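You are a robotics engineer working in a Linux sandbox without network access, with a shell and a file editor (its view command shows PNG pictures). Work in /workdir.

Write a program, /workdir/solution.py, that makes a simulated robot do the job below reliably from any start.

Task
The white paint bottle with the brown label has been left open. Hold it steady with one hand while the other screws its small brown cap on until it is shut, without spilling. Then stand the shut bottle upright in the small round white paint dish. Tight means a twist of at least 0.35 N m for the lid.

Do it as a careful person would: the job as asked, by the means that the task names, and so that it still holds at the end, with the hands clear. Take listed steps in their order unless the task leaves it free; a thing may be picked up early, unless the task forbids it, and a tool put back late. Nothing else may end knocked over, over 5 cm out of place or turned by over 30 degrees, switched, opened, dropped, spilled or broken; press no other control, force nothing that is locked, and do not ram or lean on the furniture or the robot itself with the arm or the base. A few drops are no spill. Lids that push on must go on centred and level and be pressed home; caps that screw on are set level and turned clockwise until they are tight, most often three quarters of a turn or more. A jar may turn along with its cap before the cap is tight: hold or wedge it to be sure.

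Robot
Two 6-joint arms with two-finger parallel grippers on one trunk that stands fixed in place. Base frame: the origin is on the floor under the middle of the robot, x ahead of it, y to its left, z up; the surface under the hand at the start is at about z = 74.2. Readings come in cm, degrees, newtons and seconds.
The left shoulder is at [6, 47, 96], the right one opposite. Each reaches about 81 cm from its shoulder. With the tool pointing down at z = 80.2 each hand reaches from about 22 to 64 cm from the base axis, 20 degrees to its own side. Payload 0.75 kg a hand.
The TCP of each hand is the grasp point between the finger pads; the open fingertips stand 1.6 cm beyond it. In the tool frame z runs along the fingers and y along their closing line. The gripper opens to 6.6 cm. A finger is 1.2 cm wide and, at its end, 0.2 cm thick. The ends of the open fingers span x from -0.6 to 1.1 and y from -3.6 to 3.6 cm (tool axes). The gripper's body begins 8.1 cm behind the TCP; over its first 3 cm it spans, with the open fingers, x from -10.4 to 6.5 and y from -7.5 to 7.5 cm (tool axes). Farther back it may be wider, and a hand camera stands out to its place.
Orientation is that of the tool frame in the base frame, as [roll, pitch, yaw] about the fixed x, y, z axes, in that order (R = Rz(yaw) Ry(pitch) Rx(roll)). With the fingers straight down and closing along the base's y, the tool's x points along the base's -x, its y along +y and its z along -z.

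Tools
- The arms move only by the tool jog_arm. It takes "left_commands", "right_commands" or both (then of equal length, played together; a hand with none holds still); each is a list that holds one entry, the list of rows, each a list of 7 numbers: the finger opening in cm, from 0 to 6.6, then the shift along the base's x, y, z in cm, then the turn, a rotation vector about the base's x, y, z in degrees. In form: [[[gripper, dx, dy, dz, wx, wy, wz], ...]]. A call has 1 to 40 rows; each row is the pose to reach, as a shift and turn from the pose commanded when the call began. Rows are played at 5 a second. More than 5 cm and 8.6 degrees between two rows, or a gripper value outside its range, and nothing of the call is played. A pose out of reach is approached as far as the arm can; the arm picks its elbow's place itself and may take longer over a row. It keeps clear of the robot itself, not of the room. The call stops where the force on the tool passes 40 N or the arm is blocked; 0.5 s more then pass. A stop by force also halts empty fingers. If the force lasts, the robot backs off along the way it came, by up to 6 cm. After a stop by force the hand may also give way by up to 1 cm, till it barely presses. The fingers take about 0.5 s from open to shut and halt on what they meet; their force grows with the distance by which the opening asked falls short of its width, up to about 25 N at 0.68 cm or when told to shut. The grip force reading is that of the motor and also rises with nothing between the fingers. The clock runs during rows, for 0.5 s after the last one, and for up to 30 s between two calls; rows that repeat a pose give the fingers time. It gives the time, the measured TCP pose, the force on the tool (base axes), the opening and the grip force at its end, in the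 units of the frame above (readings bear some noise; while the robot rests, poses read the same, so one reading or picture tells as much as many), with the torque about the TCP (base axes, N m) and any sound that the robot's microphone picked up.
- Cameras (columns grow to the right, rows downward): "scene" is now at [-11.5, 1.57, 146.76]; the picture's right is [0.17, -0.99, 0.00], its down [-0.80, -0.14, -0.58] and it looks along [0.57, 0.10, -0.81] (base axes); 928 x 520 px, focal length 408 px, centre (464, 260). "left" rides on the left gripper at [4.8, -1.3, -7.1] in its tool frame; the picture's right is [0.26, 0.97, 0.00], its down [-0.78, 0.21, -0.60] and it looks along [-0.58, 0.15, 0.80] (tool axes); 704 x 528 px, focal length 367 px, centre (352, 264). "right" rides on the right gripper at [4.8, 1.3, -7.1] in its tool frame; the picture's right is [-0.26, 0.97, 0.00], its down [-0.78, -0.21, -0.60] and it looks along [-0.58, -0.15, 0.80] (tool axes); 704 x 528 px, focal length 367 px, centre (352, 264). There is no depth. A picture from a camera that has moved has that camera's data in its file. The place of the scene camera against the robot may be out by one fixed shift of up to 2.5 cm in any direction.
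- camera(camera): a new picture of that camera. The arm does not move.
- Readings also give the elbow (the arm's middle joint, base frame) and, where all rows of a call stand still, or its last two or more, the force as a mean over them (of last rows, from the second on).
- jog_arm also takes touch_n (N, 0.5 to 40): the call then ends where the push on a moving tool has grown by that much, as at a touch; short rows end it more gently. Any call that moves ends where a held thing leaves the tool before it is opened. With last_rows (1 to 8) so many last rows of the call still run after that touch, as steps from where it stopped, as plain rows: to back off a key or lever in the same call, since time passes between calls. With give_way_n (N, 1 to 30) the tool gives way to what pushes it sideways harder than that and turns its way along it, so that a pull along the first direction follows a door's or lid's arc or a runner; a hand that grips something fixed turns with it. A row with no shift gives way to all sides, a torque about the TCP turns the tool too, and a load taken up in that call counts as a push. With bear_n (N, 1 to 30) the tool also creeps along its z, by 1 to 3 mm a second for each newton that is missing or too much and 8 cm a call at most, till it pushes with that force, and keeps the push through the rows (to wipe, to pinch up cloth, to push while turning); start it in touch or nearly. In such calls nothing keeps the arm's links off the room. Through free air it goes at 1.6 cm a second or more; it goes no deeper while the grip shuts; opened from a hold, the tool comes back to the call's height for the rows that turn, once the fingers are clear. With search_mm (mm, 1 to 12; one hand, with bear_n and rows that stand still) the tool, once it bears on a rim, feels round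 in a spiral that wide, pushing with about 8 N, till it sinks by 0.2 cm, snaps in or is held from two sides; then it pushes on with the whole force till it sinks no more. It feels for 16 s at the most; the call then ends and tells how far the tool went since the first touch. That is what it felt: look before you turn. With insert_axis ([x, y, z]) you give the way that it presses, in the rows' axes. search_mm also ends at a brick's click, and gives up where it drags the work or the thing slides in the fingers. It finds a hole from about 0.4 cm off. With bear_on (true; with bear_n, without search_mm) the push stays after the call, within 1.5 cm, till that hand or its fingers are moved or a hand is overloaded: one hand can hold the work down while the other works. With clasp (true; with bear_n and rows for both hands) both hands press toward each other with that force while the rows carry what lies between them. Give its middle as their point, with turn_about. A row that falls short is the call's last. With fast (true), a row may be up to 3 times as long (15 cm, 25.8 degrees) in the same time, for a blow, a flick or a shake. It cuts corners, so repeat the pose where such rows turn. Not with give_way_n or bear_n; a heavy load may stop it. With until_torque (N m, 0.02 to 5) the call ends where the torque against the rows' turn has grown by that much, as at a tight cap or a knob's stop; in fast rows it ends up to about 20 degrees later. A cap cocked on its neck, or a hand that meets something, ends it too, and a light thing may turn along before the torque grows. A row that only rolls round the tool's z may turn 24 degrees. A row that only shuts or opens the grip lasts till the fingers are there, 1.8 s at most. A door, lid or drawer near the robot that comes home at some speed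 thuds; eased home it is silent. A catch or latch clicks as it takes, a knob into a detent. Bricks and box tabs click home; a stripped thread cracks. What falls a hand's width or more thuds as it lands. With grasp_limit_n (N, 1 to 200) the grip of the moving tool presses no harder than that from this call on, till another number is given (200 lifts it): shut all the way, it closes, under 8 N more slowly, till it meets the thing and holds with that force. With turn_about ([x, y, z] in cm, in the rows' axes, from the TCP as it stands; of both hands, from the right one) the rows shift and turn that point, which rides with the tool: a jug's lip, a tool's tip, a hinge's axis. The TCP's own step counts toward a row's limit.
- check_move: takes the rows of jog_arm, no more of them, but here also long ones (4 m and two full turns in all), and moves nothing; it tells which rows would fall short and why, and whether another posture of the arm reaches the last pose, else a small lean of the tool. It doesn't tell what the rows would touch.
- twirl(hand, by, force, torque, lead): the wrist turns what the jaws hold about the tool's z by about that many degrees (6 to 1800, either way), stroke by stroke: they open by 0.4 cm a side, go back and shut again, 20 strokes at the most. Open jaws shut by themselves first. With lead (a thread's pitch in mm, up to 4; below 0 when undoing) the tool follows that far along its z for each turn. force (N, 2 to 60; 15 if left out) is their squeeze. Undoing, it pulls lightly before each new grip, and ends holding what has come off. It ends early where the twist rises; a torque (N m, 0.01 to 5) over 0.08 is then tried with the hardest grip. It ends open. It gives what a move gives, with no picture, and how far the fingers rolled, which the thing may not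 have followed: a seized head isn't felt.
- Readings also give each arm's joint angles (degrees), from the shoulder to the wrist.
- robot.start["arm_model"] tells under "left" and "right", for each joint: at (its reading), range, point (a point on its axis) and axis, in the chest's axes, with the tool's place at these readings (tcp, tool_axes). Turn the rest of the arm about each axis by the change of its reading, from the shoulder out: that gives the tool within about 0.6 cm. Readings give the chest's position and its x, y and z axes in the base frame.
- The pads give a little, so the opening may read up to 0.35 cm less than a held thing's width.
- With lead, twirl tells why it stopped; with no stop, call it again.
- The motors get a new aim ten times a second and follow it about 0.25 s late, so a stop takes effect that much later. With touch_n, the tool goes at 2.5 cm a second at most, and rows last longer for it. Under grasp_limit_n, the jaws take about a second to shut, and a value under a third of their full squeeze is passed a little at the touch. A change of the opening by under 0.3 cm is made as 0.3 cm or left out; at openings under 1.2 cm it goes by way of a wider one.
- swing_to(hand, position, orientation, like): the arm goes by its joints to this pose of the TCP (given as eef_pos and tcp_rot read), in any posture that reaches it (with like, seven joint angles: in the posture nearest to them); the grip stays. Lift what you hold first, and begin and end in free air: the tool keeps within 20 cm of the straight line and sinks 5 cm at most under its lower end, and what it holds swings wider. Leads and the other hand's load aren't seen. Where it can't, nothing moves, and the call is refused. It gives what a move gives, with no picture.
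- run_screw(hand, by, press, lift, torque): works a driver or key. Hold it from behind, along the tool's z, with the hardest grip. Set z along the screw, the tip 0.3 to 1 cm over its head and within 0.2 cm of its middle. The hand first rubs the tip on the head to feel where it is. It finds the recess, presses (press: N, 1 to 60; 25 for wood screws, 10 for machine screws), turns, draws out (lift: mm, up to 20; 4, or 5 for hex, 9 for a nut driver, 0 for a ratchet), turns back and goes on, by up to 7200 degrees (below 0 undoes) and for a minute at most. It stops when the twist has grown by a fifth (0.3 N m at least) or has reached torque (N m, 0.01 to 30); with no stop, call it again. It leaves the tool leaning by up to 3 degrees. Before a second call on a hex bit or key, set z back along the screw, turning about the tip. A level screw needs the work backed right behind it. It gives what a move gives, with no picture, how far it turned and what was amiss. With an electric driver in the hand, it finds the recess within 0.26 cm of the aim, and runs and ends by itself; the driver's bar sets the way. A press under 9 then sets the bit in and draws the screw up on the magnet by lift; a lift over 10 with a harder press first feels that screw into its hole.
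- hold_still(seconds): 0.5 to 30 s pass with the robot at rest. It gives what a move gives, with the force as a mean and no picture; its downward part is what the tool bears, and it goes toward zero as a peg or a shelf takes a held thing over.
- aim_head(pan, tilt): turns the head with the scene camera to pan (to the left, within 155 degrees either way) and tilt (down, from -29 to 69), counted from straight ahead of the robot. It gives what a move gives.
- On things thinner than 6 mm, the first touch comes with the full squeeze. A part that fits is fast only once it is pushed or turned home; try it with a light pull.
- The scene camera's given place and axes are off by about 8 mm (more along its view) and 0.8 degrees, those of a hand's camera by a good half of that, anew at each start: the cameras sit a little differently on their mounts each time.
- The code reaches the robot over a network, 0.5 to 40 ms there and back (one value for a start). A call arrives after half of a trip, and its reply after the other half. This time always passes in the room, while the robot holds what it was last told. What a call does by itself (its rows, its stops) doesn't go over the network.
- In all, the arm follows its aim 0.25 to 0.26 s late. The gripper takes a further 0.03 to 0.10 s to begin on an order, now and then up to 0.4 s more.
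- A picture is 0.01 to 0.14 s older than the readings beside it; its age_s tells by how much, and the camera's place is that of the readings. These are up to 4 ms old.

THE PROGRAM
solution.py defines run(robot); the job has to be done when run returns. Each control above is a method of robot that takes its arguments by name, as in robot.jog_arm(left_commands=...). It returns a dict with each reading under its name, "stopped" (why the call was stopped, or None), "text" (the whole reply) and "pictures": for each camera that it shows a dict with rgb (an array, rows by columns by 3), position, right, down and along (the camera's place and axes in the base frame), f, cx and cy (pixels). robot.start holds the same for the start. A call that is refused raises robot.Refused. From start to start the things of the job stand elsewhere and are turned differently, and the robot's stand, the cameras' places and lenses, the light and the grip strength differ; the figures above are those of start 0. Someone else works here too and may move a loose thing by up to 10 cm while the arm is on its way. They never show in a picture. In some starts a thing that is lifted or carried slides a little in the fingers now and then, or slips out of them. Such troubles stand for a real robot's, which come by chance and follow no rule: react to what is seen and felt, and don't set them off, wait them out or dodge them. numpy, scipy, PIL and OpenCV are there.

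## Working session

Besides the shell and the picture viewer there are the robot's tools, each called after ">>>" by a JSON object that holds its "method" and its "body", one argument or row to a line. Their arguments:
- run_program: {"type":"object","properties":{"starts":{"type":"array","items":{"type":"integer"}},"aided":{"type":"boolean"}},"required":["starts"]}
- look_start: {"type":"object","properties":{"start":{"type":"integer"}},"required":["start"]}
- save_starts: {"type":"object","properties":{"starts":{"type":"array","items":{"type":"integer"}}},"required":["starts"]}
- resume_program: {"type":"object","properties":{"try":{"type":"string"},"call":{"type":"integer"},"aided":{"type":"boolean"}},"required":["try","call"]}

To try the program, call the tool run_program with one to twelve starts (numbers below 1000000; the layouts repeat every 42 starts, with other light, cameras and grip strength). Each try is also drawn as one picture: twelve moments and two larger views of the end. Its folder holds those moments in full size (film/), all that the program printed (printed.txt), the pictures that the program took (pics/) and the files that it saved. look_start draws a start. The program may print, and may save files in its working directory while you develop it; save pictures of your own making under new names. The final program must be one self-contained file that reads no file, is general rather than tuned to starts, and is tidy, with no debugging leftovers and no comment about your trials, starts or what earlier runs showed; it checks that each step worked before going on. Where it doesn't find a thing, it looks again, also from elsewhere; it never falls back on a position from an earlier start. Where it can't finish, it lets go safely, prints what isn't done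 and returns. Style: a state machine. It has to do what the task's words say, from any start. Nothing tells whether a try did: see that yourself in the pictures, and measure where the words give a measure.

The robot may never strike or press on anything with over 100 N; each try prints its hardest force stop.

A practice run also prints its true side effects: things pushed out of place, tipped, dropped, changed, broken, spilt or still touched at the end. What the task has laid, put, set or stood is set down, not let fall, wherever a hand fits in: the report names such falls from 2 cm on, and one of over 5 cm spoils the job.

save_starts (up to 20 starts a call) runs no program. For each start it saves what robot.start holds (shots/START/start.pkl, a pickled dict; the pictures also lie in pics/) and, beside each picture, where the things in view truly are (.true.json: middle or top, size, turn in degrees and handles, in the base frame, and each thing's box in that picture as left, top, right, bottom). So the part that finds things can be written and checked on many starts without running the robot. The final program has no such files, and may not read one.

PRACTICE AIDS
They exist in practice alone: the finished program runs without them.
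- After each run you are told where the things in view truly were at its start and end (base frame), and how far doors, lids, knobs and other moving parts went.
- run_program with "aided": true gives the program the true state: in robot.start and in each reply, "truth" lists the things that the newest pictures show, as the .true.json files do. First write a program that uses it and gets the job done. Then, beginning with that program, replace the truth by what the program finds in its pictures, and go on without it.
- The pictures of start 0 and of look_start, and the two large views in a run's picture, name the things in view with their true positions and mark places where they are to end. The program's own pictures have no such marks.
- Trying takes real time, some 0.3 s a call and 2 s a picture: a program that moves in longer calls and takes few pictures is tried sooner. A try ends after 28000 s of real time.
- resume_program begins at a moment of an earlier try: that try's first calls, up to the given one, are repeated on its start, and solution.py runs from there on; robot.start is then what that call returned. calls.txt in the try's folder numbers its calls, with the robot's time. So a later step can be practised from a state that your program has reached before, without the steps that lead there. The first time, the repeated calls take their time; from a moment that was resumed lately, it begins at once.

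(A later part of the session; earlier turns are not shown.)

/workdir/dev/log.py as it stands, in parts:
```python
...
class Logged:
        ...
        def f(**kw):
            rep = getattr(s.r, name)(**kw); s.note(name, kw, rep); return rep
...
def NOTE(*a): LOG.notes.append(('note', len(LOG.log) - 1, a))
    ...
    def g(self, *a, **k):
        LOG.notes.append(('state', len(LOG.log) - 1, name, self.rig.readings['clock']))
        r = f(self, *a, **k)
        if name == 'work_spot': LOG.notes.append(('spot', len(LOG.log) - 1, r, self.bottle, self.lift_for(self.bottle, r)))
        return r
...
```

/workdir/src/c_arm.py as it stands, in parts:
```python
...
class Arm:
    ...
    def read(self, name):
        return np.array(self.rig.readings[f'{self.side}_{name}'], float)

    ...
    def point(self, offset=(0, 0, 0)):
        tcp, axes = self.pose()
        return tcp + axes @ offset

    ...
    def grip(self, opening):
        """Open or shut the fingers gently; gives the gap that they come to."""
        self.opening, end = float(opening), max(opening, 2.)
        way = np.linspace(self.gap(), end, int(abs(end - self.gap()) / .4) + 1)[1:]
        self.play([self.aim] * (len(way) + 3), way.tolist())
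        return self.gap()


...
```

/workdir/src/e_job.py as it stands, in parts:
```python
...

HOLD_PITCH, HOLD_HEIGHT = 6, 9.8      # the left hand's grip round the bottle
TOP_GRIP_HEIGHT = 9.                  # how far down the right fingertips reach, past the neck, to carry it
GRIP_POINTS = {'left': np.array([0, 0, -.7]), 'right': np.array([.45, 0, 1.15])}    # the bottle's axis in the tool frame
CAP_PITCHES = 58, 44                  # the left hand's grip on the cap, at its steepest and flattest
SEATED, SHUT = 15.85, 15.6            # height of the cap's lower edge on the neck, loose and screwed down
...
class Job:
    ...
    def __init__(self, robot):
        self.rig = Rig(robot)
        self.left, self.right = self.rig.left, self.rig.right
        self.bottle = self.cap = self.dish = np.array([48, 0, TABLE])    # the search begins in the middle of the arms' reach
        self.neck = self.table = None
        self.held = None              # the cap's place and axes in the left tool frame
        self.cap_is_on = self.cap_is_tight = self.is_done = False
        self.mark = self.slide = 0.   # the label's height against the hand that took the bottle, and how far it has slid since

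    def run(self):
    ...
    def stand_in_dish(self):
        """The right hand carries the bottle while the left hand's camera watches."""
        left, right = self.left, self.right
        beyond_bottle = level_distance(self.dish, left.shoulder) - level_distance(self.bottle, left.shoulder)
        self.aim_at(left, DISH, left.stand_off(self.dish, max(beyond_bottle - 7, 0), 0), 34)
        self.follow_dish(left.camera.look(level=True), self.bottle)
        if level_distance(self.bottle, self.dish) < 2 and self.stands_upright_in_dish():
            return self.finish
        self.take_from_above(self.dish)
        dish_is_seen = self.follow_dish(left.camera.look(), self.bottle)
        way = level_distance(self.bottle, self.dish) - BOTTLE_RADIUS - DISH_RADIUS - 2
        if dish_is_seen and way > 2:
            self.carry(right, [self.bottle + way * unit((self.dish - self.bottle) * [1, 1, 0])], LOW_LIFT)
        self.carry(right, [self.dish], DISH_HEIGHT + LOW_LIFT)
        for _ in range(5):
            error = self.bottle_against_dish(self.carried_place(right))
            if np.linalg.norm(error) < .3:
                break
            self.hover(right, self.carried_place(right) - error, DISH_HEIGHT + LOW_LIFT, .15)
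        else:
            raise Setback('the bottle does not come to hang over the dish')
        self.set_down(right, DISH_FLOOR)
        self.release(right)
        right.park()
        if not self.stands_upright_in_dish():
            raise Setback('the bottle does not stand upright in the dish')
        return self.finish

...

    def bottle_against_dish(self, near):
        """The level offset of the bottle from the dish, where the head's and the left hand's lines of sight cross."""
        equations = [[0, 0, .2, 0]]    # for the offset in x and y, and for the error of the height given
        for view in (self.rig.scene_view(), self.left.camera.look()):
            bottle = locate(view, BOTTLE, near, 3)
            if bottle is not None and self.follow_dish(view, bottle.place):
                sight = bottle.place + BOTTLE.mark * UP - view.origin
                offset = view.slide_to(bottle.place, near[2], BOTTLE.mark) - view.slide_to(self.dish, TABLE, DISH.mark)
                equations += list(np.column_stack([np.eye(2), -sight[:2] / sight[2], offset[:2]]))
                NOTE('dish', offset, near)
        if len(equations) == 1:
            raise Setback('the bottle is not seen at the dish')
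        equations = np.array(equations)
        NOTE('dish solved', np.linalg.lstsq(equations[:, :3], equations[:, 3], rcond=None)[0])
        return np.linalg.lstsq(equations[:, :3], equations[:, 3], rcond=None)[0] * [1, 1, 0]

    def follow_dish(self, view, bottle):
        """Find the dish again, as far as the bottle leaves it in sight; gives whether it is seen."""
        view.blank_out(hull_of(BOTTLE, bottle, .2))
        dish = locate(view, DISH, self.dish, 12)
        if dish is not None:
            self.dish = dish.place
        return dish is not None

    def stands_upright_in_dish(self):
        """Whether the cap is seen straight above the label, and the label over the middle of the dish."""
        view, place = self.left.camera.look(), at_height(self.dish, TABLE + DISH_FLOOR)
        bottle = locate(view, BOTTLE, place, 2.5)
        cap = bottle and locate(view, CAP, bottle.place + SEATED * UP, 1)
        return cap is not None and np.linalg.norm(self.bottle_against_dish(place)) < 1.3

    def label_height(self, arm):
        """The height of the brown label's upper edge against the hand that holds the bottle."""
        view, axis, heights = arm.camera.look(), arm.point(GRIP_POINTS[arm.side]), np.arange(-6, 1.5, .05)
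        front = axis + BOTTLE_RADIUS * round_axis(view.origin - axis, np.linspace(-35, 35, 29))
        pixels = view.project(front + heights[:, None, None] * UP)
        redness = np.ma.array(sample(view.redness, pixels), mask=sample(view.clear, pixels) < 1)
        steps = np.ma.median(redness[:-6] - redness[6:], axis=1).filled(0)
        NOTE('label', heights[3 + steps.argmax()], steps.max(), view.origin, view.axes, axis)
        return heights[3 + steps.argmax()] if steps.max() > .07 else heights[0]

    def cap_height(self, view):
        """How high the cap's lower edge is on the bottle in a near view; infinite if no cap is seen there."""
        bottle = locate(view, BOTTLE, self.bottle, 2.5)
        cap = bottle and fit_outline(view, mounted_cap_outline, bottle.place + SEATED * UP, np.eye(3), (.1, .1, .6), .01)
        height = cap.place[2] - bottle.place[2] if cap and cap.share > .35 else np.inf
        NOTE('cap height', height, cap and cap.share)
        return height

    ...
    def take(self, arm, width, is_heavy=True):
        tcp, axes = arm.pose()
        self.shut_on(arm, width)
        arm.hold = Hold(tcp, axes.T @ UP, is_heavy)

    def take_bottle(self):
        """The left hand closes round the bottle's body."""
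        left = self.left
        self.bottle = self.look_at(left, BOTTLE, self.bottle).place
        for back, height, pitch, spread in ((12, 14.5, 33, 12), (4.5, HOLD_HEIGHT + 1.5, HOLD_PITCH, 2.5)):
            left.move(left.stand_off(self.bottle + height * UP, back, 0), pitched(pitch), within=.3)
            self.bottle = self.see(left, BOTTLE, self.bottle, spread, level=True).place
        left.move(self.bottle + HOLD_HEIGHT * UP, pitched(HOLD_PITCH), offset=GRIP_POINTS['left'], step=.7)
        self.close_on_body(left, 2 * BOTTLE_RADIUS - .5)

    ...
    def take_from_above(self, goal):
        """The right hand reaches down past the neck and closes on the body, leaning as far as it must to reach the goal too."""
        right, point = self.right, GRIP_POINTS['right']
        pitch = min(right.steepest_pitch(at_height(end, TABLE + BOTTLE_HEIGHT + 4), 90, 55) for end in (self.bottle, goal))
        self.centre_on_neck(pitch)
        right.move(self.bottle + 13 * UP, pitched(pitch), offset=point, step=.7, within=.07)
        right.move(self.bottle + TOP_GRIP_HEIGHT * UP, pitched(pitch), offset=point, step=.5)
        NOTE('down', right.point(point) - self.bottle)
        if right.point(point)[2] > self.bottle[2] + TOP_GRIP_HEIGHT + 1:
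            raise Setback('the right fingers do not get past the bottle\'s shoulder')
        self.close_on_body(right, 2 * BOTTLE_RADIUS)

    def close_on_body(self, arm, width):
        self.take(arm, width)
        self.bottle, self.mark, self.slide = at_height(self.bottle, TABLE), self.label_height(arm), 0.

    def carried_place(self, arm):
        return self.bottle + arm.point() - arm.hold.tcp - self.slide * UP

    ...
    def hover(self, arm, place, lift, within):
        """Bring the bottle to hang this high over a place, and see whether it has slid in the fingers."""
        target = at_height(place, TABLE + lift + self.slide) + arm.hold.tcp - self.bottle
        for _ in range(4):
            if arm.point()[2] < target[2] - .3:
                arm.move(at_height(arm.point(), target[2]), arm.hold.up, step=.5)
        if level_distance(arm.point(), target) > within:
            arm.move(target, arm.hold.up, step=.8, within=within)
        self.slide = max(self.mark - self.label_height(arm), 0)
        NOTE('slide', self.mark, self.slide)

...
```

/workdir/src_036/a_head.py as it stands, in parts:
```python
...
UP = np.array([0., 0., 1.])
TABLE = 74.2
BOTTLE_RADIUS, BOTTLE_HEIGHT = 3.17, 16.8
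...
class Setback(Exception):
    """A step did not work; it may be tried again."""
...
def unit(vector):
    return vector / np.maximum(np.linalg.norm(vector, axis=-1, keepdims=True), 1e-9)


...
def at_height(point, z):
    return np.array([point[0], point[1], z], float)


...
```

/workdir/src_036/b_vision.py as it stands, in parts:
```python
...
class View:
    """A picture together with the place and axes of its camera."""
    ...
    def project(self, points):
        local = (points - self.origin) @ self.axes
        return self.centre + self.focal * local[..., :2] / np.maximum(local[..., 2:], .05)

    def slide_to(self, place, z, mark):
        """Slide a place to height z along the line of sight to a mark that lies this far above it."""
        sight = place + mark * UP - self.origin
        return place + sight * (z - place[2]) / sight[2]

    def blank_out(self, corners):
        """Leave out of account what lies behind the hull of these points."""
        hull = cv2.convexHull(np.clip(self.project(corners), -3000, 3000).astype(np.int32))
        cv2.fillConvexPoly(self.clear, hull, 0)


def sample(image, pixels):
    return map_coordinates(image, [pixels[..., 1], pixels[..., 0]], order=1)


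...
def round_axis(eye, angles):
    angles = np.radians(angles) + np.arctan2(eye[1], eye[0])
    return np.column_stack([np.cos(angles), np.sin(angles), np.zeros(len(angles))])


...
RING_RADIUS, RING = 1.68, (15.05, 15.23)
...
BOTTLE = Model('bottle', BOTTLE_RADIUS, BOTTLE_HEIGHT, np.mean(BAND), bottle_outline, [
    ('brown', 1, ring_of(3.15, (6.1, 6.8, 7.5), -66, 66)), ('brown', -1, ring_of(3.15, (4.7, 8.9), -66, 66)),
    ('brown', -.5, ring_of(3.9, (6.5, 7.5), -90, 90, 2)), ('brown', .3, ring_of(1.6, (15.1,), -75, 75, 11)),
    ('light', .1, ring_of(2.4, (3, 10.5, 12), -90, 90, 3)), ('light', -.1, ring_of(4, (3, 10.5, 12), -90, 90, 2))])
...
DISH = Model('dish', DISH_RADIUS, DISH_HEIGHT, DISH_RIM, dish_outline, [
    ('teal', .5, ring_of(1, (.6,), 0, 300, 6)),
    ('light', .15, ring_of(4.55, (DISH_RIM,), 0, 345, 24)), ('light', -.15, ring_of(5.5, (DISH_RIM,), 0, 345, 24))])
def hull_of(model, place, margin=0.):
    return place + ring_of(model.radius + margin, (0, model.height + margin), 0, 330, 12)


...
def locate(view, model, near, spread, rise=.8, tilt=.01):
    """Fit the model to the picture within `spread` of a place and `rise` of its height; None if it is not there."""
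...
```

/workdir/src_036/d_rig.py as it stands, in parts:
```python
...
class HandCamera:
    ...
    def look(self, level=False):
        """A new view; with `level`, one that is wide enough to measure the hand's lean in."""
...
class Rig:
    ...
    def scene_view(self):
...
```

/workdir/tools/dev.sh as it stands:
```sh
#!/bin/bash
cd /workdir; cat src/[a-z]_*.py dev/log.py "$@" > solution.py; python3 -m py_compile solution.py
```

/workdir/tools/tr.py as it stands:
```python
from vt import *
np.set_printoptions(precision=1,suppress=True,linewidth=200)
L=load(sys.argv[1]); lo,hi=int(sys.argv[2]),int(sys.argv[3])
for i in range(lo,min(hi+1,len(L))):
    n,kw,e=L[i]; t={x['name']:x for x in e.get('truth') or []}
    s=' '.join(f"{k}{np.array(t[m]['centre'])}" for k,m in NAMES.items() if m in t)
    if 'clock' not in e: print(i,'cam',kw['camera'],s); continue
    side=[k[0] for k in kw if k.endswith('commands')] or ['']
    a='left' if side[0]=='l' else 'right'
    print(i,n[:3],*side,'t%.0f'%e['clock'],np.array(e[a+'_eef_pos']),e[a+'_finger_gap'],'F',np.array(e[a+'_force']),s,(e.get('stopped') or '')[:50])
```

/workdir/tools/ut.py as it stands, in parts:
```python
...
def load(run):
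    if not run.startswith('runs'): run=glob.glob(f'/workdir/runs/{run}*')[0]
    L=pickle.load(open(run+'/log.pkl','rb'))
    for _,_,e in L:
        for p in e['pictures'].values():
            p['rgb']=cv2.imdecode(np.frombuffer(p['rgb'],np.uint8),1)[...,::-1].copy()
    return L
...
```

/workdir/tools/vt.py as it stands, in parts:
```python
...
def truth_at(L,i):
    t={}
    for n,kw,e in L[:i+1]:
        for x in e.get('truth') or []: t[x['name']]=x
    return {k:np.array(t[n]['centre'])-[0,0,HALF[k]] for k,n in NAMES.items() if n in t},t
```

```bash
cd /workdir && python3 - <<'EOF'
p='src/e_job.py'; s=open(p).read()
def rep(a,b,n=1):
    global s
    assert s.count(a)==n,a
    s=s.replace(a,b)
def between(a,b): return s[s.index(a):s.index(b)]
rep(between("HOLD_PITCH, HOLD_HEIGHT","CAP_PITCHES ="),'''# A grip on the bottle's body: the tool point that lies on the axis, its height on the bottle, the width met there,
# and the radius and heights against that point at which the hand's camera looks for a brown edge, from its white side.
Grip = namedtuple('Grip', 'point height width edge_radius edge_heights')
SIDE_GRIP = Grip(np.array([0, 0, -.7]), 9.8, 5.85, BOTTLE_RADIUS, np.arange(0, -6, -.05))
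TOP_GRIP = Grip(np.array([.45, 0, 1.15]), 9., 6.15, RING_RADIUS, np.arange(0, 8, .05))
SIDE_PITCH = 6                        # of the left fingers in the side grip
''')
s=s.replace('HOLD_PITCH','SIDE_PITCH').replace('HOLD_HEIGHT','SIDE_GRIP.height').replace('TOP_GRIP_HEIGHT','TOP_GRIP.height')
rep("GRIP_POINTS['left']","SIDE_GRIP.point")
rep("right, point = self.right, GRIP_POINTS['right']","right, point = self.right, TOP_GRIP.point")
rep("self.close_on_body(left, 2 * BOTTLE_RADIUS - .5)","self.close_on_body(left, SIDE_GRIP)")
rep("self.close_on_body(right, 2 * BOTTLE_RADIUS)","self.close_on_body(right, TOP_GRIP)")
rep('''    def close_on_body(self, arm, width):
        self.take(arm, width)
        self.bottle, self.mark, self.slide = at_height(self.bottle, TABLE), self.label_height(arm), 0.
''','''    def close_on_body(self, arm, grip):
        self.take(arm, grip.width)
        self.bottle, self.grip = at_height(self.bottle, TABLE), grip
        self.mark, self.slide = self.brown_edge_height(arm), 0.
''')
rep("self.label_height(arm), 0)","self.brown_edge_height(arm), 0)")
rep('''        self.mark = self.slide = 0.   # the label's height against the hand that took the bottle, and how far it has slid since
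''','''        self.grip = None              # how the bottle was last taken
        self.mark = self.slide = 0.   # the height of its brown edge against the hand then, and how far it has slid since
''')
rep(between("    def label_height(self, arm):","    def cap_height(self, view):"),'''    def brown_edge_height(self, arm):
        """The height of the label's or the neck ring's edge against the hand that holds the bottle."""
        view, axis, heights = arm.camera.look(), arm.point(self.grip.point), self.grip.edge_heights
        front = axis + self.grip.edge_radius * round_axis(view.origin - axis, np.linspace(-35, 35, 29))
        pixels = view.project(front + heights[:, None, None] * UP)
        redness = np.ma.array(sample(view.redness, pixels), mask=sample(view.clear, pixels) < 1)
        steps = np.ma.median(redness[6:] - redness[:-6], axis=1).filled(0)
        NOTE('label', heights[3 + (steps > .4 * steps.max()).argmax()], steps.max(), view.origin, view.axes, axis)
        return heights[3 + (steps > .4 * steps.max()).argmax()] if steps.max() > .07 else heights.min()

''')
rep('''        for _ in range(5):
            error = self.bottle_against_dish(self.carried_place(right))
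            if np.linalg.norm(error) < .3:
''','''        for tolerance in (.3, .3, .45, .6, .7):
            error = self.bottle_against_dish(self.carried_place(right))
            if np.linalg.norm(error) < tolerance:
''')
rep(between("    def bottle_against_dish(self, near):","    def stands_upright_in_dish(self):"),'''    def bottle_against_dish(self, near):
        """The level offset of the bottle from the dish, where the head's and the left hand's lines of sight cross."""
        equations = [[0, 0, .2, 0]]    # for the offset in x and y, and for the error of the height given
        for view in (self.rig.scene_view(), self.left.camera.look()):
            bottle = locate(view, BOTTLE, near, 3)
            dish = bottle and self.follow_dish(view, bottle.place)
            if dish:
                sight = bottle.place + BOTTLE.mark * UP - view.origin
                offset = view.slide_to(bottle.place, near[2], BOTTLE.mark) - view.slide_to(dish.place, TABLE, DISH.mark)
                equations += list((dish.count / 55) ** 2 * np.column_stack([np.eye(2), -sight[:2] / sight[2], offset[:2]]))
                NOTE('dish', offset, near, dish.count)
        if len(equations) == 1:
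            raise Setback('the bottle is not seen at the dish')
        equations = np.array(equations)
        NOTE('dish solved', np.linalg.lstsq(equations[:, :3], equations[:, 3], rcond=None)[0])
        return np.linalg.lstsq(equations[:, :3], equations[:, 3], rcond=None)[0] * [1, 1, 0]

    def follow_dish(self, view, bottle):
        """Find the dish again, as far as the bottle leaves it in sight; None if it is not seen."""
        view.blank_out(hull_of(BOTTLE, bottle, .2))
        dish = locate(view, DISH, self.dish, 12)
        if dish is not None:
            self.dish = view.slide_to(dish.place, TABLE, DISH.mark)
        return dish

''')
open(p,'w').write(s)
EOF
tools/dev.sh; cd tools; cat > q14.py <<'EOF'
# redo the brown-edge measure on logged pictures
from vt import *
import os
for r in [r for a in sys.argv[1:] for r in sorted(glob.glob(f'/workdir/runs/{a}*'))]:
    run=os.path.basename(r); N=pickle.load(open(r+'/notes.pkl','rb')); L=load(run); out=[]
    for n in N:
        if n[0]=='note' and n[2][0]=='label':
            i=n[1]; side=L[i][1]['camera']; T=truth_at(L,i)[0]; g=TOP_GRIP if side=='right' else SIDE_GRIP
            view=View(L[i][2]['pictures'][side],n[2][3],n[2][4]); axis=n[2][5]; heights=g.edge_heights
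            front = axis + g.edge_radius * round_axis(view.origin - axis, np.linspace(-35, 35, 29))
            pixels = view.project(front + heights[:, None, None] * UP)
            redness = np.ma.array(sample(view.redness, pixels), mask=sample(view.clear, pixels) < 1)
            steps = np.ma.median(redness[6:] - redness[:-6], axis=1).filled(0)
            h=heights[3 + (steps > .4 * steps.max()).argmax()]
            out.append('%s%.1f/%.1f(%.1f)'%(side[0],h,T['b'][2]+(15.05 if side=='right' else 8.06)-axis[2],steps.max()))
    print(run,*out)
EOF
python3 q14.py 037
```

```text
037_start202 l-1.5/-1.5(0.3) l-1.5/-1.6(0.3) l-1.5/-1.5(0.3) l-1.4/-1.4(0.3) l-1.4/-1.5(0.3) l-1.4/-1.4(0.3) l-1.4/-1.4(0.3) l-1.5/-1.4(0.3) r6.1/5.6(0.3) r6.0/5.5(0.3) r6.0/5.6(0.3) r6.1/5.6(0.3) r6.0/5.5(0.3) r6.0/5.6(0.3) r6.1/5.6(0.3)
037_start203 r5.9/5.8(0.3) r5.9/5.8(0.3) r5.8/5.8(0.3) r5.9/5.7(0.3) r5.9/5.7(0.3) r5.9/5.8(0.3) l-1.5/-1.5(0.3) r5.9/5.8(0.3) r5.9/5.8(0.3) r5.9/5.8(0.3) r5.9/5.8(0.3) r5.9/5.8(0.3)
037_start211 l-1.3/-1.6(0.3) l-1.2/-1.6(0.3) l-1.3/-1.6(0.3) l-1.2/-1.6(0.3) l-1.3/-1.6(0.3) r5.8/6.2(0.3) r5.7/6.2(0.3) r5.8/6.0(0.3) r5.8/6.0(0.3)
037_start215 l-1.4/-1.7(0.3) l-1.4/-1.7(0.3) l-2.9/-3.0(0.2) l-1.4/-1.9(0.3) l-1.4/-1.9(0.3) l-1.4/-1.9(0.3) l-1.4/-1.8(0.3) l-1.4/-1.9(0.2) l-1.4/-1.9(0.2) l-1.5/-2.0(0.2) r6.2/5.8(0.3) r2.9/3.0(0.3) r6.0/5.6(0.3) r5.3/4.9(0.3) r5.2/4.9(0.3) r5.0/4.7(0.3) r5.1/4.6(0.3) r5.0/4.7(0.3) r5.1/4.7(0.3) r5.1/4.6(0.3) r4.8/4.3(0.3) r6.2/5.7(0.3) r6.1/5.7(0.3) r6.1/5.7(0.3) r6.1/5.7(0.3) r6.2/5.7(0.3) r6.2/5.7(0.3) r6.2/5.7(0.3) r6.2/5.7(0.3) r6.2/5.7(0.3) r6.1/5.8(0.3) r6.1/5.8(0.3) r5.5/5.2(0.3) r5.5/5.2(0.3) r5.6/5.2(0.3) r5.6/5.1(0.3) r5.5/5.2(0.3)
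```

```bash
cd /workdir/tools && python3 tr.py 037_start211 144 166 | grep jog | cut -c1-130; python3 tr.py 037_start215 203 213 | grep jog | cut -c1-130;  python3 tr.py 037_start215 386 395 | grep jog | cut -c1-130
```

```text
145 jog r t276 [38.5 -5.4 91.6] 6.59 F [-0.9 -1.4 -2. ] b[38.7 -5.9 82.6] c[38.7 -5.9 90.6] d[ 30.1 -13.9  75.4] 
147 jog r t279 [38.8 -5.  88.7] 6.59 F [-6.  -8.2 -3.4] b[38.7 -5.9 82.6] c[38.7 -5.9 90.6] d[ 30.1 -13.9  75.4] 
148 jog r t282 [38.9 -5.  84.6] 6.59 F [ -8.8 -10.9  -3.3] b[38.7 -5.9 82.6] c[38.7 -5.9 90.6] d[ 30.1 -13.9  75.4] 
149 jog r t286 [38.9 -5.  84.6] 5.97 F [-1.5 -2.7  0.2] b[38.7 -5.8 82.6] c[38.7 -5.8 90.6] d[ 30.1 -13.9  75.4] 
152 jog r t290 [39.  -4.9 88.6] 5.97 F [ 4.   6.6 -2.7] b[38.8 -5.7 86.6] c[38.7 -5.8 94.6] d[ 30.1 -13.9  75.4] 
154 jog r t293 [34.5 -8.9 88.1] 5.97 F [-2.7 -3.9 -9.1] b[34.3 -9.7 86. ] c[34.3 -9.8 94. ] d[ 30.1 -13.9  75.4] 
156 jog r t297 [ 30.3 -12.9  88. ] 5.97 F [ 3.7  4.8 -6.2] b[ 30.2 -13.7  86. ] c[ 30.1 -13.8  93.9] d[ 30.1 -13.9  75.4] 
160 jog r t302 [ 30.5 -12.7  85.1] 5.97 F [-5.4 -7.2 -0.1] b[ 30.3 -13.5  83. ] c[ 30.3 -13.5  91. ] d[ 30.1 -13.9  75.4] 
161 jog r t304 [ 30.5 -12.6  85.1] 6.59 F [-5.3 -5.8  0.6] b[ 30.4 -13.4  83. ] c[ 30.4 -13.4  91. ] d[ 30.1 -13.9  75.4] 
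162 jog r t309 [ 30.5 -12.6  90.4] 6.59 F [ 5.7  8.5 -0.3] b[ 30.4 -13.4  83. ] c[ 30.4 -13.4  91. ] d[ 30.1 -13.9  75.4] 
163 jog r t310 [ 30.5 -12.6  90.4] 6.59 F [4.4 7.9 0.5] b[ 30.4 -13.4  83. ] c[ 30.4 -13.4  91. ] d[ 30.1 -13.9  75.4] 
164 jog r t313 [ 30.5 -12.6 100.3] 6.59 F [5.3 7.2 1.9] b[ 30.4 -13.4  83. ] c[ 30.4 -13.4  91. ] d[ 30.1 -13.9  75.4] 
165 jog r t316 [ 27.9 -30.7 106.5] 6.59 F [1.4 0.9 2.9] b[ 30.4 -13.4  83. ] c[ 30.4 -13.4  91. ] d[ 30.1 -13.9  75.4] 
203 jog r t364 [ 34.3 -10.8  84.7] 5.81 F [-1.1 -1.   0.5] b[ 34.1 -11.2  82.6] c[ 34.1 -11.3  90.6] d[24.5 -8.1 75.4] 
206 jog r t367 [ 34.5 -10.7  88.4] 5.85 F [ 5.   7.3 -4.5] b[ 34.1 -11.3  83.5] c[ 34.1 -11.3  91.4] d[24.5 -8.1 75.4] 
208 jog r t372 [35.1 -9.7 87.1] 5.81 F [ 2.2  2.8 20.1] b[ 34.6 -10.5  82.7] c[ 35.  -10.1  90.7] d[24.5 -8.1 75.4] 
209 jog r t374 [ 34.8 -10.2  85.5] 6.6 F [-0.4 -1.3  4.5] b[ 34.2 -11.   82.6] c[ 34.2 -11.   90.6] d[24.5 -8.1 75.4] 
210 jog r t379 [ 34.6 -10.4  90.8] 6.6 F [ 1.1  1.3 -2.1] b[ 34.2 -11.   82.6] c[ 34.2 -11.   90.6] d[24.5 -8.1 75.4] 
211 jog r t380 [ 34.6 -10.4  90.8] 6.6 F [ 0.5  0.5 -1.9] b[ 34.2 -11.   82.6] c[ 34.2 -11.   90.6] d[24.5 -8.1 75.4] 
212 jog r t383 [ 34.7 -10.5 100. ] 6.6 F [-2.6 -1.4 -2.9] b[ 34.2 -11.   82.6] c[ 34.2 -11.   90.6] d[24.5 -8.1 75.4] 
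213 jog r t386 [ 27.8 -30.9 106.7] 6.6 F [-1.8 -0.3  1. ] b[ 34.2 -11.   82.6] c[ 34.2 -11.   90.6] d[24.5 -8.1 75.4] 
389 jog r t663 [24.9 -7.  85.7] 5.81 F [ 1.6  4.3 10.5] b[24.7 -7.6 83.1] c[24.8 -7.3 91. ] d[24.5 -8.1 75.4] 
390 jog r t666 [24.9 -7.  85.7] 6.6 F [-0.8 -2.1 -0.8] b[24.6 -7.9 83. ] c[24.6 -7.9 91. ] d[24.5 -8.1 75.4] 
391 jog r t671 [24.9 -7.3 90.7] 6.6 F [ 2.2  2.5 -2.1] b[24.6 -7.9 83. ] c[24.6 -7.9 91. ] d[24.5 -8.1 75.4] 
392 jog r t672 [24.9 -7.3 90.7] 6.6 F [-0.2 -0.5 -3.7] b[24.6 -7.9 83. ] c[24.6 -7.9 91. ] d[24.5 -8.1 75.4] 
393 jog r t675 [ 24.9  -7.4 100. ] 6.6 F [3.1 8.1 2.8] b[24.6 -7.9 83. ] c[24.6 -7.9 91. ] d[24.5 -8.1 75.4] 
394 jog r t679 [ 28.  -30.8 106.6] 6.6 F [2.2 2.4 3.4] b[24.6 -7.9 83. ] c[24.6 -7.9 91. ] d[24.5 -8.1 75.4] 
```

>>> {"method": "run_program", "body": {
  "starts": [215,205,109,163,21,34,35,39,56,216,218,219],
  "aided": true
}}

```text
start 215: the program ran to its end; ended at 379 s after 212 calls; force stops 0; side effects: none; picture: runs/038_start215/film.png
truly, at the start (base frame, cm): sepia wash bottle middle [52.7, 2.1, 82.6], turned 53.0 degrees; paint dish middle [24.5, -8.1, 75.4], turned -92.0 degrees; flatbed scanner scan button middle [26.3, -33.4, 83.5], slid to -0.0 (shut 0.0, open 0.2); lid middle [40.3, 2.1, 75.0], turned -45.0 degrees; scanner lid middle [53.7, -35.3, 85.0], turned to -0.0 degrees (shut 0.0, open 80.0)
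truly, at the end (base frame, cm): sepia wash bottle middle [24.4, -7.9, 83.0], turned 52.0 degrees; paint dish middle [24.5, -8.1, 75.4], turned -92.0 degrees; flatbed scanner scan button middle [26.3, -33.4, 83.5], slid to -0.0 (shut 0.0, open 0.2); lid middle [24.4, -7.9, 91.0], turned 58.0 degrees; scanner lid middle [53.7, -35.3, 85.0], turned to -0.0 degrees (shut 0.0, open 80.0)
truly, parts that move: flatbed scanner scan button slides from 0 (shut) to 2 (open) mm: -0 at the start, -0 to -0 on the way, -0 at the end; scanner lid turns from 0 (shut) to 80 (open) degrees: -0 at the start, -0 to -0 on the way, -0 at the end; printer paper drawer slides from 0 (shut) to 306 (open) mm: 0 at the start, 0 to 0 on the way, 0 at the end; printer power switch turns from -7 (shut) to 7 (open) degrees: 7 at the start, 7 to 7 on the way, 7 at the end; printer print button slides from 0 (shut) to 2 (open) mm: -0 at the start, -0 to -0 on the way, -0 at the end
stand_in_dish: the bottle slides in the fingers

start 205: the program ran to its end; ended at 300 s after 168 calls; force stops 0; side effects: none; picture: runs/038_start205/film.png
truly, at the start (base frame, cm): sepia wash bottle middle [45.7, 0.8, 82.6], turned -85.0 degrees; paint dish middle [28.3, -10.0, 75.4], turned 142.0 degrees; flatbed scanner scan button middle [47.5, -19.2, 83.5], slid to -0.0 (shut 0.0, open 0.2); lid middle [61.5, 16.3, 75.0], turned -45.0 degrees
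truly, at the end (base frame, cm): sepia wash bottle middle [28.6, -10.0, 83.0], turned -87.0 degrees; paint dish middle [28.3, -10.0, 75.4], turned 141.0 degrees; lid middle [28.6, -10.0, 91.0], turned 34.0 degrees; flatbed scanner scan button middle [47.5, -19.2, 83.5], slid to -0.0 (shut 0.0, open 0.2)
truly, parts that move: flatbed scanner scan button slides from 0 (shut) to 2 (open) mm: -0 at the start, -0 to -0 on the way, -0 at the end; scanner lid turns from 0 (shut) to 80 (open) degrees: -0 at the start, -0 to -0 on the way, -0 at the end

start 109: the program ran to its end; ended at 291 s after 160 calls; force stops 0; side effects: none; picture: runs/038_start109/film.png
truly, at the start (base frame, cm): sepia wash bottle middle [38.8, -17.9, 82.6], turned 10.0 degrees; paint dish middle [25.4, -24.5, 75.4], turned -33.0 degrees; flatbed scanner scan button middle [36.9, -29.8, 83.5], slid to -0.0 (shut 0.0, open 0.2); scanner lid middle [64.3, -31.7, 85.0], turned to -0.0 degrees (shut 0.0, open 80.0); lid middle [50.9, 5.7, 75.0], turned -45.0 degrees
truly, at the end (base frame, cm): sepia wash bottle middle [25.5, -24.6, 83.0], turned 22.0 degrees; paint dish middle [25.4, -24.5, 75.4], turned -33.0 degrees; lid middle [25.5, -24.6, 91.0], turned 32.0 degrees; flatbed scanner scan button middle [36.9, -29.8, 83.5], slid to -0.0 (shut 0.0, open 0.2); scanner lid middle [64.3, -31.7, 85.0], turned to -0.0 degrees (shut 0.0, open 80.0)
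truly, parts that move: flatbed scanner scan button slides from 0 (shut) to 2 (open) mm: -0 at the start, -0 to -0 on the way, -0 at the end; scanner lid turns from 0 (shut) to 80 (open) degrees: -0 at the start, -0 to -0 on the way, -0 at the end

start 163: the program ran to its end; ended at 301 s after 171 calls; force stops 0; side effects: none; picture: runs/038_start163/film.png
truly, at the start (base frame, cm): sepia wash bottle middle [45.7, 0.8, 82.6], turned -85.0 degrees; paint dish middle [28.3, -10.0, 75.4], turned 142.0 degrees; flatbed scanner scan button middle [47.5, -19.2, 83.5], slid to -0.0 (shut 0.0, open 0.2); lid middle [61.5, 16.3, 75.0], turned -45.0 degrees
truly, at the end (base frame, cm): sepia wash bottle middle [28.3, -9.9, 83.0], turned -96.0 degrees; paint dish middle [28.3, -10.0, 75.4], turned 141.0 degrees; lid middle [28.3, -9.9, 91.0], turned 19.0 degrees; flatbed scanner scan button middle [47.5, -19.2, 83.5], slid to -0.0 (shut 0.0, open 0.2)
truly, parts that move: flatbed scanner scan button slides from 0 (shut) to 2 (open) mm: -0 at the start, -0 to -0 on the way, -0 at the end; scanner lid turns from 0 (shut) to 80 (open) degrees: -0 at the start, -0 to -0 on the way, -0 at the end

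start 21: the program ran to its end; ended at 307 s after 164 calls; force stops 0; side effects: none; picture: runs/038_start21/film.png
truly, at the start (base frame, cm): sepia wash bottle middle [54.9, -2.0, 82.6], turned -146.0 degrees; paint dish middle [40.0, -6.2, 75.4], turned 125.0 degrees; flatbed scanner scan button middle [36.9, -29.8, 83.5], slid to -0.0 (shut 0.0, open 0.2); lid middle [50.9, 5.7, 75.0], turned -45.0 degrees; scanner lid middle [64.3, -31.7, 85.0], turned to -0.0 degrees (shut 0.0, open 80.0)
truly, at the end (base frame, cm): sepia wash bottle middle [40.0, -6.3, 83.0], turned -169.0 degrees; paint dish middle [40.0, -6.2, 75.4], turned 125.0 degrees; flatbed scanner scan button middle [36.9, -29.8, 83.5], slid to -0.0 (shut 0.0, open 0.2); lid middle [40.0, -6.3, 91.0], turned 30.0 degrees; scanner lid middle [64.3, -31.7, 85.0], turned to -0.0 degrees (shut 0.0, open 80.0)
truly, parts that move: flatbed scanner scan button slides from 0 (shut) to 2 (open) mm: -0 at the start, -0 to -0 on the way, -0 at the end; scanner lid turns from 0 (shut) to 80 (open) degrees: -0 at the start, -0 to -0 on the way, -0 at the end

start 34: the program ran to its end; ended at 509 s after 266 calls; force stops 2, the hardest at 40 N; side effects: none; picture: runs/038_start34/film.png
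truly, at the start (base frame, cm): sepia wash bottle middle [45.8, 12.4, 82.6], turned 147.0 degrees; paint dish middle [39.2, 1.3, 75.4], turned 149.0 degrees; flatbed scanner scan button middle [44.0, -22.8, 83.5], slid to -0.0 (shut 0.0, open 0.2); lid middle [58.0, 12.7, 75.0], turned -45.0 degrees; scanner lid middle [71.3, -24.7, 85.0], turned to -0.0 degrees (shut 0.0, open 80.0)
truly, at the end (base frame, cm): sepia wash bottle middle [39.1, 1.4, 83.0], turned 129.0 degrees; paint dish middle [39.2, 1.3, 75.4], turned 149.0 degrees; flatbed scanner scan button middle [44.0, -22.8, 83.5], slid to -0.0 (shut 0.0, open 0.2); lid middle [39.1, 1.4, 91.0], turned 33.0 degrees
truly, parts that move: flatbed scanner scan button slides from 0 (shut) to 2 (open) mm: -0 at the start, -0 to -0 on the way, -0 at the end; scanner lid turns from 0 (shut) to 80 (open) degrees: -0 at the start, -0 to -0 on the way, -0 at the end
stand_in_dish: the bottle slides in the fingers
stand_in_dish: the right arm was stopped: stopped in row 14 (right hand): the held thing left the tool; the commanded pose is now the measured one
put_down: the right arm was stopped: stopped in row 27 (right hand): the force on the tool passed its limit at 40 N (the readings are from after the stop); the commanded pose is now the measured one
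put_down: the right arm was stopped: stopped in row 21 (right hand): the force on the tool passed its limit at 40 N (the readings are from after the stop); the commanded pose is now the measured one

start 35: the program ran to its end; ended at 515 s after 287 calls; force stops 2, the hardest at 44 N; side effects: none; picture: runs/038_start35/film.png
truly, at the start (base frame, cm): sepia wash bottle middle [44.3, -19.4, 82.6], turned -72.0 degrees; paint dish middle [30.6, -14.6, 75.4], turned -2.0 degrees; flatbed scanner scan button middle [47.5, -26.3, 83.5], slid to -0.0 (shut 0.0, open 0.2); lid middle [61.5, 9.2, 75.0], turned -45.0 degrees
truly, at the end (base frame, cm): sepia wash bottle middle [30.6, -14.7, 83.0], turned -54.0 degrees; paint dish middle [30.6, -14.5, 75.4], turned -2.0 degrees; lid middle [30.6, -14.7, 91.0], turned 30.0 degrees; flatbed scanner scan button middle [47.5, -26.3, 83.5], slid to -0.0 (shut 0.0, open 0.2)
truly, parts that move: flatbed scanner scan button slides from 0 (shut) to 2 (open) mm: -0 at the start, -0 to -0 on the way, -0 at the end; scanner lid turns from 0 (shut) to 80 (open) degrees: -0 at the start, -0 to -0 on the way, -0 at the end
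stand_in_dish: the bottle does not stand upright in the dish
survey: the dish is not found
stand_in_dish: the right arm was stopped: stopped in row 13 (right hand): the held thing left the tool; the commanded pose is now the measured one
put_down: the right arm was stopped: stopped in row 17 (right hand): the force on the tool passed its limit at 40 N (the readings are from after the stop); the commanded pose is now the measured one
put_down: the right arm was stopped: stopped in row 13 (right hand): the force on the tool passed its limit at 44 N (the readings are from after the stop); the commanded pose is now the measured one

start 39: the program ran to its end; ended at 652 s after 345 calls; force stops 1, the hardest at 40 N; side effects: none; picture: runs/038_start39/film.png
truly, at the start (base frame, cm): sepia wash bottle middle [54.4, -3.3, 82.6], turned 36.0 degrees; paint dish middle [26.4, -12.7, 75.4], turned 25.0 degrees; flatbed scanner scan button middle [40.4, -26.3, 83.5], slid to -0.0 (shut 0.0, open 0.2); scanner lid middle [67.8, -28.2, 85.0], turned to -0.0 degrees (shut 0.0, open 80.0); lid middle [54.4, 9.2, 75.0], turned -45.0 degrees
truly, at the end (base frame, cm): sepia wash bottle middle [26.9, -11.8, 83.0], turned 16.0 degrees; paint dish middle [26.4, -12.6, 75.4], turned 25.0 degrees; lid middle [26.9, -11.8, 91.0], turned 27.0 degrees; flatbed scanner scan button middle [40.4, -26.3, 83.5], slid to -0.0 (shut 0.0, open 0.2)
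truly, parts that move: flatbed scanner scan button slides from 0 (shut) to 2 (open) mm: -0 at the start, -0 to -0 on the way, -0 at the end; scanner lid turns from 0 (shut) to 80 (open) degrees: -0 at the start, -0 to -0 on the way, -0 at the end
stand_in_dish: the bottle slides in the fingers
stand_in_dish: the right arm was stopped: stopped in row 9 (right hand): the held thing left the tool; the commanded pose is now the measured one
put_down: the load meets something before it is down
put_down: the load meets something before it is down
release: the right arm does not reach [42.  2. 94.]
release: the right arm does not reach [42.  2. 93.]
park: the right arm was stopped: stopped in row 5 (right hand): the held thing left the tool; the commanded pose is now the measured one
stand_in_dish: the right arm was stopped: stopped in row 8 (right hand): the force on the tool passed its limit at 40 N (the readings are from after the stop); the commanded pose is now the measured one
release: the right arm was stopped: stopped in row 3 (right hand): the held thing left the tool; the commanded pose is now the measured one
stand_in_dish: the bottle slides in the fingers

start 56: the program ran to its end; ended at 409 s after 228 calls; force stops 0; side effects: none; picture: runs/038_start56/film.png
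truly, at the start (base frame, cm): sepia wash bottle middle [44.2, -4.7, 82.6], turned -83.0 degrees; paint dish middle [36.5, -18.0, 75.4], turned -100.0 degrees; flatbed scanner scan button middle [36.9, -29.8, 83.5], slid to -0.0 (shut 0.0, open 0.2); lid middle [50.9, 5.7, 75.0], turned -45.0 degrees; scanner lid middle [64.3, -31.7, 85.0], turned to -0.0 degrees (shut 0.0, open 80.0)
truly, at the end (base frame, cm): sepia wash bottle middle [36.4, -17.8, 83.0], turned -78.0 degrees; paint dish middle [36.5, -18.0, 75.4], turned -100.0 degrees; lid middle [36.4, -17.8, 91.0], turned 17.0 degrees; flatbed scanner scan button middle [36.9, -29.8, 83.5], slid to -0.0 (shut 0.0, open 0.2); scanner lid middle [64.3, -31.7, 85.0], turned to -0.0 degrees (shut 0.0, open 80.0)
truly, parts that move: flatbed scanner scan button slides from 0 (shut) to 2 (open) mm: -0 at the start, -0 to -0 on the way, -0 at the end; scanner lid turns from 0 (shut) to 80 (open) degrees: -0 at the start, -0 to -0 on the way, -0 at the end
bring_bottle: the bottle slides in the fingers
bring_bottle: the bottle slides in the fingers

start 216: the program ran to its end; ended at 303 s after 169 calls; force stops 0; side effects: none; picture: runs/038_start216/film.png
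truly, at the start (base frame, cm): sepia wash bottle middle [53.2, 7.0, 82.6], turned -90.0 degrees; paint dish middle [30.7, -7.5, 75.4], turned -37.0 degrees; flatbed scanner scan button middle [44.0, -22.8, 83.5], slid to -0.0 (shut 0.0, open 0.2); scanner lid middle [71.4, -24.6, 85.0], turned to -0.0 degrees (shut 0.0, open 80.0); lid middle [58.0, 12.8, 75.0], turned -45.0 degrees
truly, at the end (base frame, cm): sepia wash bottle middle [30.8, -7.2, 83.0], turned -105.0 degrees; paint dish middle [30.7, -7.5, 75.4], turned -37.0 degrees; lid middle [30.8, -7.2, 91.0], turned 31.0 degrees; flatbed scanner scan button middle [44.0, -22.8, 83.5], slid to -0.0 (shut 0.0, open 0.2)
truly, parts that move: flatbed scanner scan button slides from 0 (shut) to 2 (open) mm: -0 at the start, -0 to -0 on the way, -0 at the end; scanner lid turns from 0 (shut) to 80 (open) degrees: -0 at the start, -0 to -0 on the way, -0 at the end

start 218: the program ran to its end; ended at 330 s after 186 calls; force stops 0; side effects: none; picture: runs/038_start218/film.png
truly, at the start (base frame, cm): sepia wash bottle middle [51.0, 0.5, 82.6], turned 125.0 degrees; paint dish middle [44.3, -17.4, 75.4], turned -54.0 degrees; flatbed scanner scan button middle [47.5, -26.3, 83.5], slid to -0.0 (shut 0.0, open 0.2); scanner lid middle [74.9, -28.2, 85.0], turned to -0.0 degrees (shut 0.0, open 80.0)
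truly, at the end (base frame, cm): sepia wash bottle middle [44.5, -17.0, 83.0], turned 100.0 degrees; paint dish middle [44.3, -17.4, 75.4], turned -54.0 degrees; lid middle [44.5, -17.0, 91.0], turned 16.0 degrees; flatbed scanner scan button middle [47.5, -26.3, 83.5], slid to -0.0 (shut 0.0, open 0.2)
truly, parts that move: flatbed scanner scan button slides from 0 (shut) to 2 (open) mm: -0 at the start, -0 to -0 on the way, -0 at the end; scanner lid turns from 0 (shut) to 80 (open) degrees: -0 at the start, -0 to -0 on the way, -0 at the end

start 219: the program ran to its end; ended at 318 s after 180 calls; force stops 0; side effects: none; picture: runs/038_start219/film.png
truly, at the start (base frame, cm): sepia wash bottle middle [54.7, 3.4, 82.6], turned 138.0 degrees; paint dish middle [36.7, -23.1, 75.4], turned 119.0 degrees; flatbed scanner scan button middle [47.5, -26.3, 83.5], slid to -0.0 (shut 0.0, open 0.2); lid middle [61.5, 9.2, 75.0], turned -45.0 degrees
truly, at the end (base frame, cm): sepia wash bottle middle [36.5, -23.1, 83.0], turned 109.0 degrees; paint dish middle [36.7, -23.1, 75.4], turned 119.0 degrees; lid middle [36.5, -23.1, 91.0], turned 18.0 degrees; flatbed scanner scan button middle [47.5, -26.3, 83.5], slid to -0.0 (shut 0.0, open 0.2)
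truly, parts that move: flatbed scanner scan button slides from 0 (shut) to 2 (open) mm: -0 at the start, -0 to -0 on the way, -0 at the end; scanner lid turns from 0 (shut) to 80 (open) degrees: -0 at the start, -0 to -0 on the way, -0 at the end
```

```bash
cd /workdir/tools && cat > t2.py <<'EOF'
# compact trace for the right carry: t2.py run lo hi
from vt import *
np.set_printoptions(precision=1,suppress=True,linewidth=200)
run=sys.argv[1]; L=load(run); lo,hi=int(sys.argv[2]),int(sys.argv[3]); N=pickle.load(open(f'/workdir/runs/{run}/notes.pkl','rb'))
for i in range(lo,min(hi+1,len(L))):
    n,kw,e=L[i]; T=truth_at(L,i)[0]
    notes=' '.join(('=='+x[2]) if x[0]=='state' else 'slide %.1f'%x[2][2] for x in N if x[1]==i and (x[0]=='state' or x[0]=='note' and x[2][0]=='slide'))
    if 'clock' not in e:
        if notes: print(i,'   ',notes)
        continue
    a='left' if 'left_commands' in kw else 'right'
    ax=(T['c']+.8*UP)-(T['b']+8.4*UP); tilt=np.degrees(np.arctan2(np.hypot(*ax[:2]),ax[2])); foot=T['b']+8.4*UP-8.4*unit(ax)
    print(i,a[0],np.array(e[a+'_eef_pos']),'g%.1f'%e[a+'_finger_gap'],'Fz%.0f'%e[a+'_force'][2],'foot-dish',foot-T['d'],'tilt %.0f'%tilt,(e.get('stopped') or '')[30:60],notes)
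EOF
python3 - <<'EOF'
import pickle
for r in (34,35,39):
    N=pickle.load(open(f'/workdir/runs/038_start{r}/notes.pkl','rb'))
    print(r,[(n[2][:6],n[1]) for n in N if n[0]=='state' and n[2] in('stand_in_dish','let_go','survey','finish')])
EOF
```

```text
34 [('survey', 0), ('stand_', 133), ('let_go', 154), ('survey', 161), ('stand_', 170), ('let_go', 189), ('survey', 208), ('stand_', 217), ('finish', 265)]
35 [('survey', 0), ('stand_', 152), ('let_go', 193), ('survey', 194), ('let_go', 215), ('survey', 215), ('stand_', 224), ('let_go', 241), ('survey', 260), ('stand_', 281), ('finish', 286)]
39 [('survey', 0), ('stand_', 134), ('let_go', 154), ('survey', 161), ('stand_', 170), ('let_go', 193), ('survey', 206), ('stand_', 215), ('let_go', 237), ('survey', 246), ('stand_', 255), ('let_go', 283), ('survey', 290), ('stand_', 299), ('finish', 344)]
```

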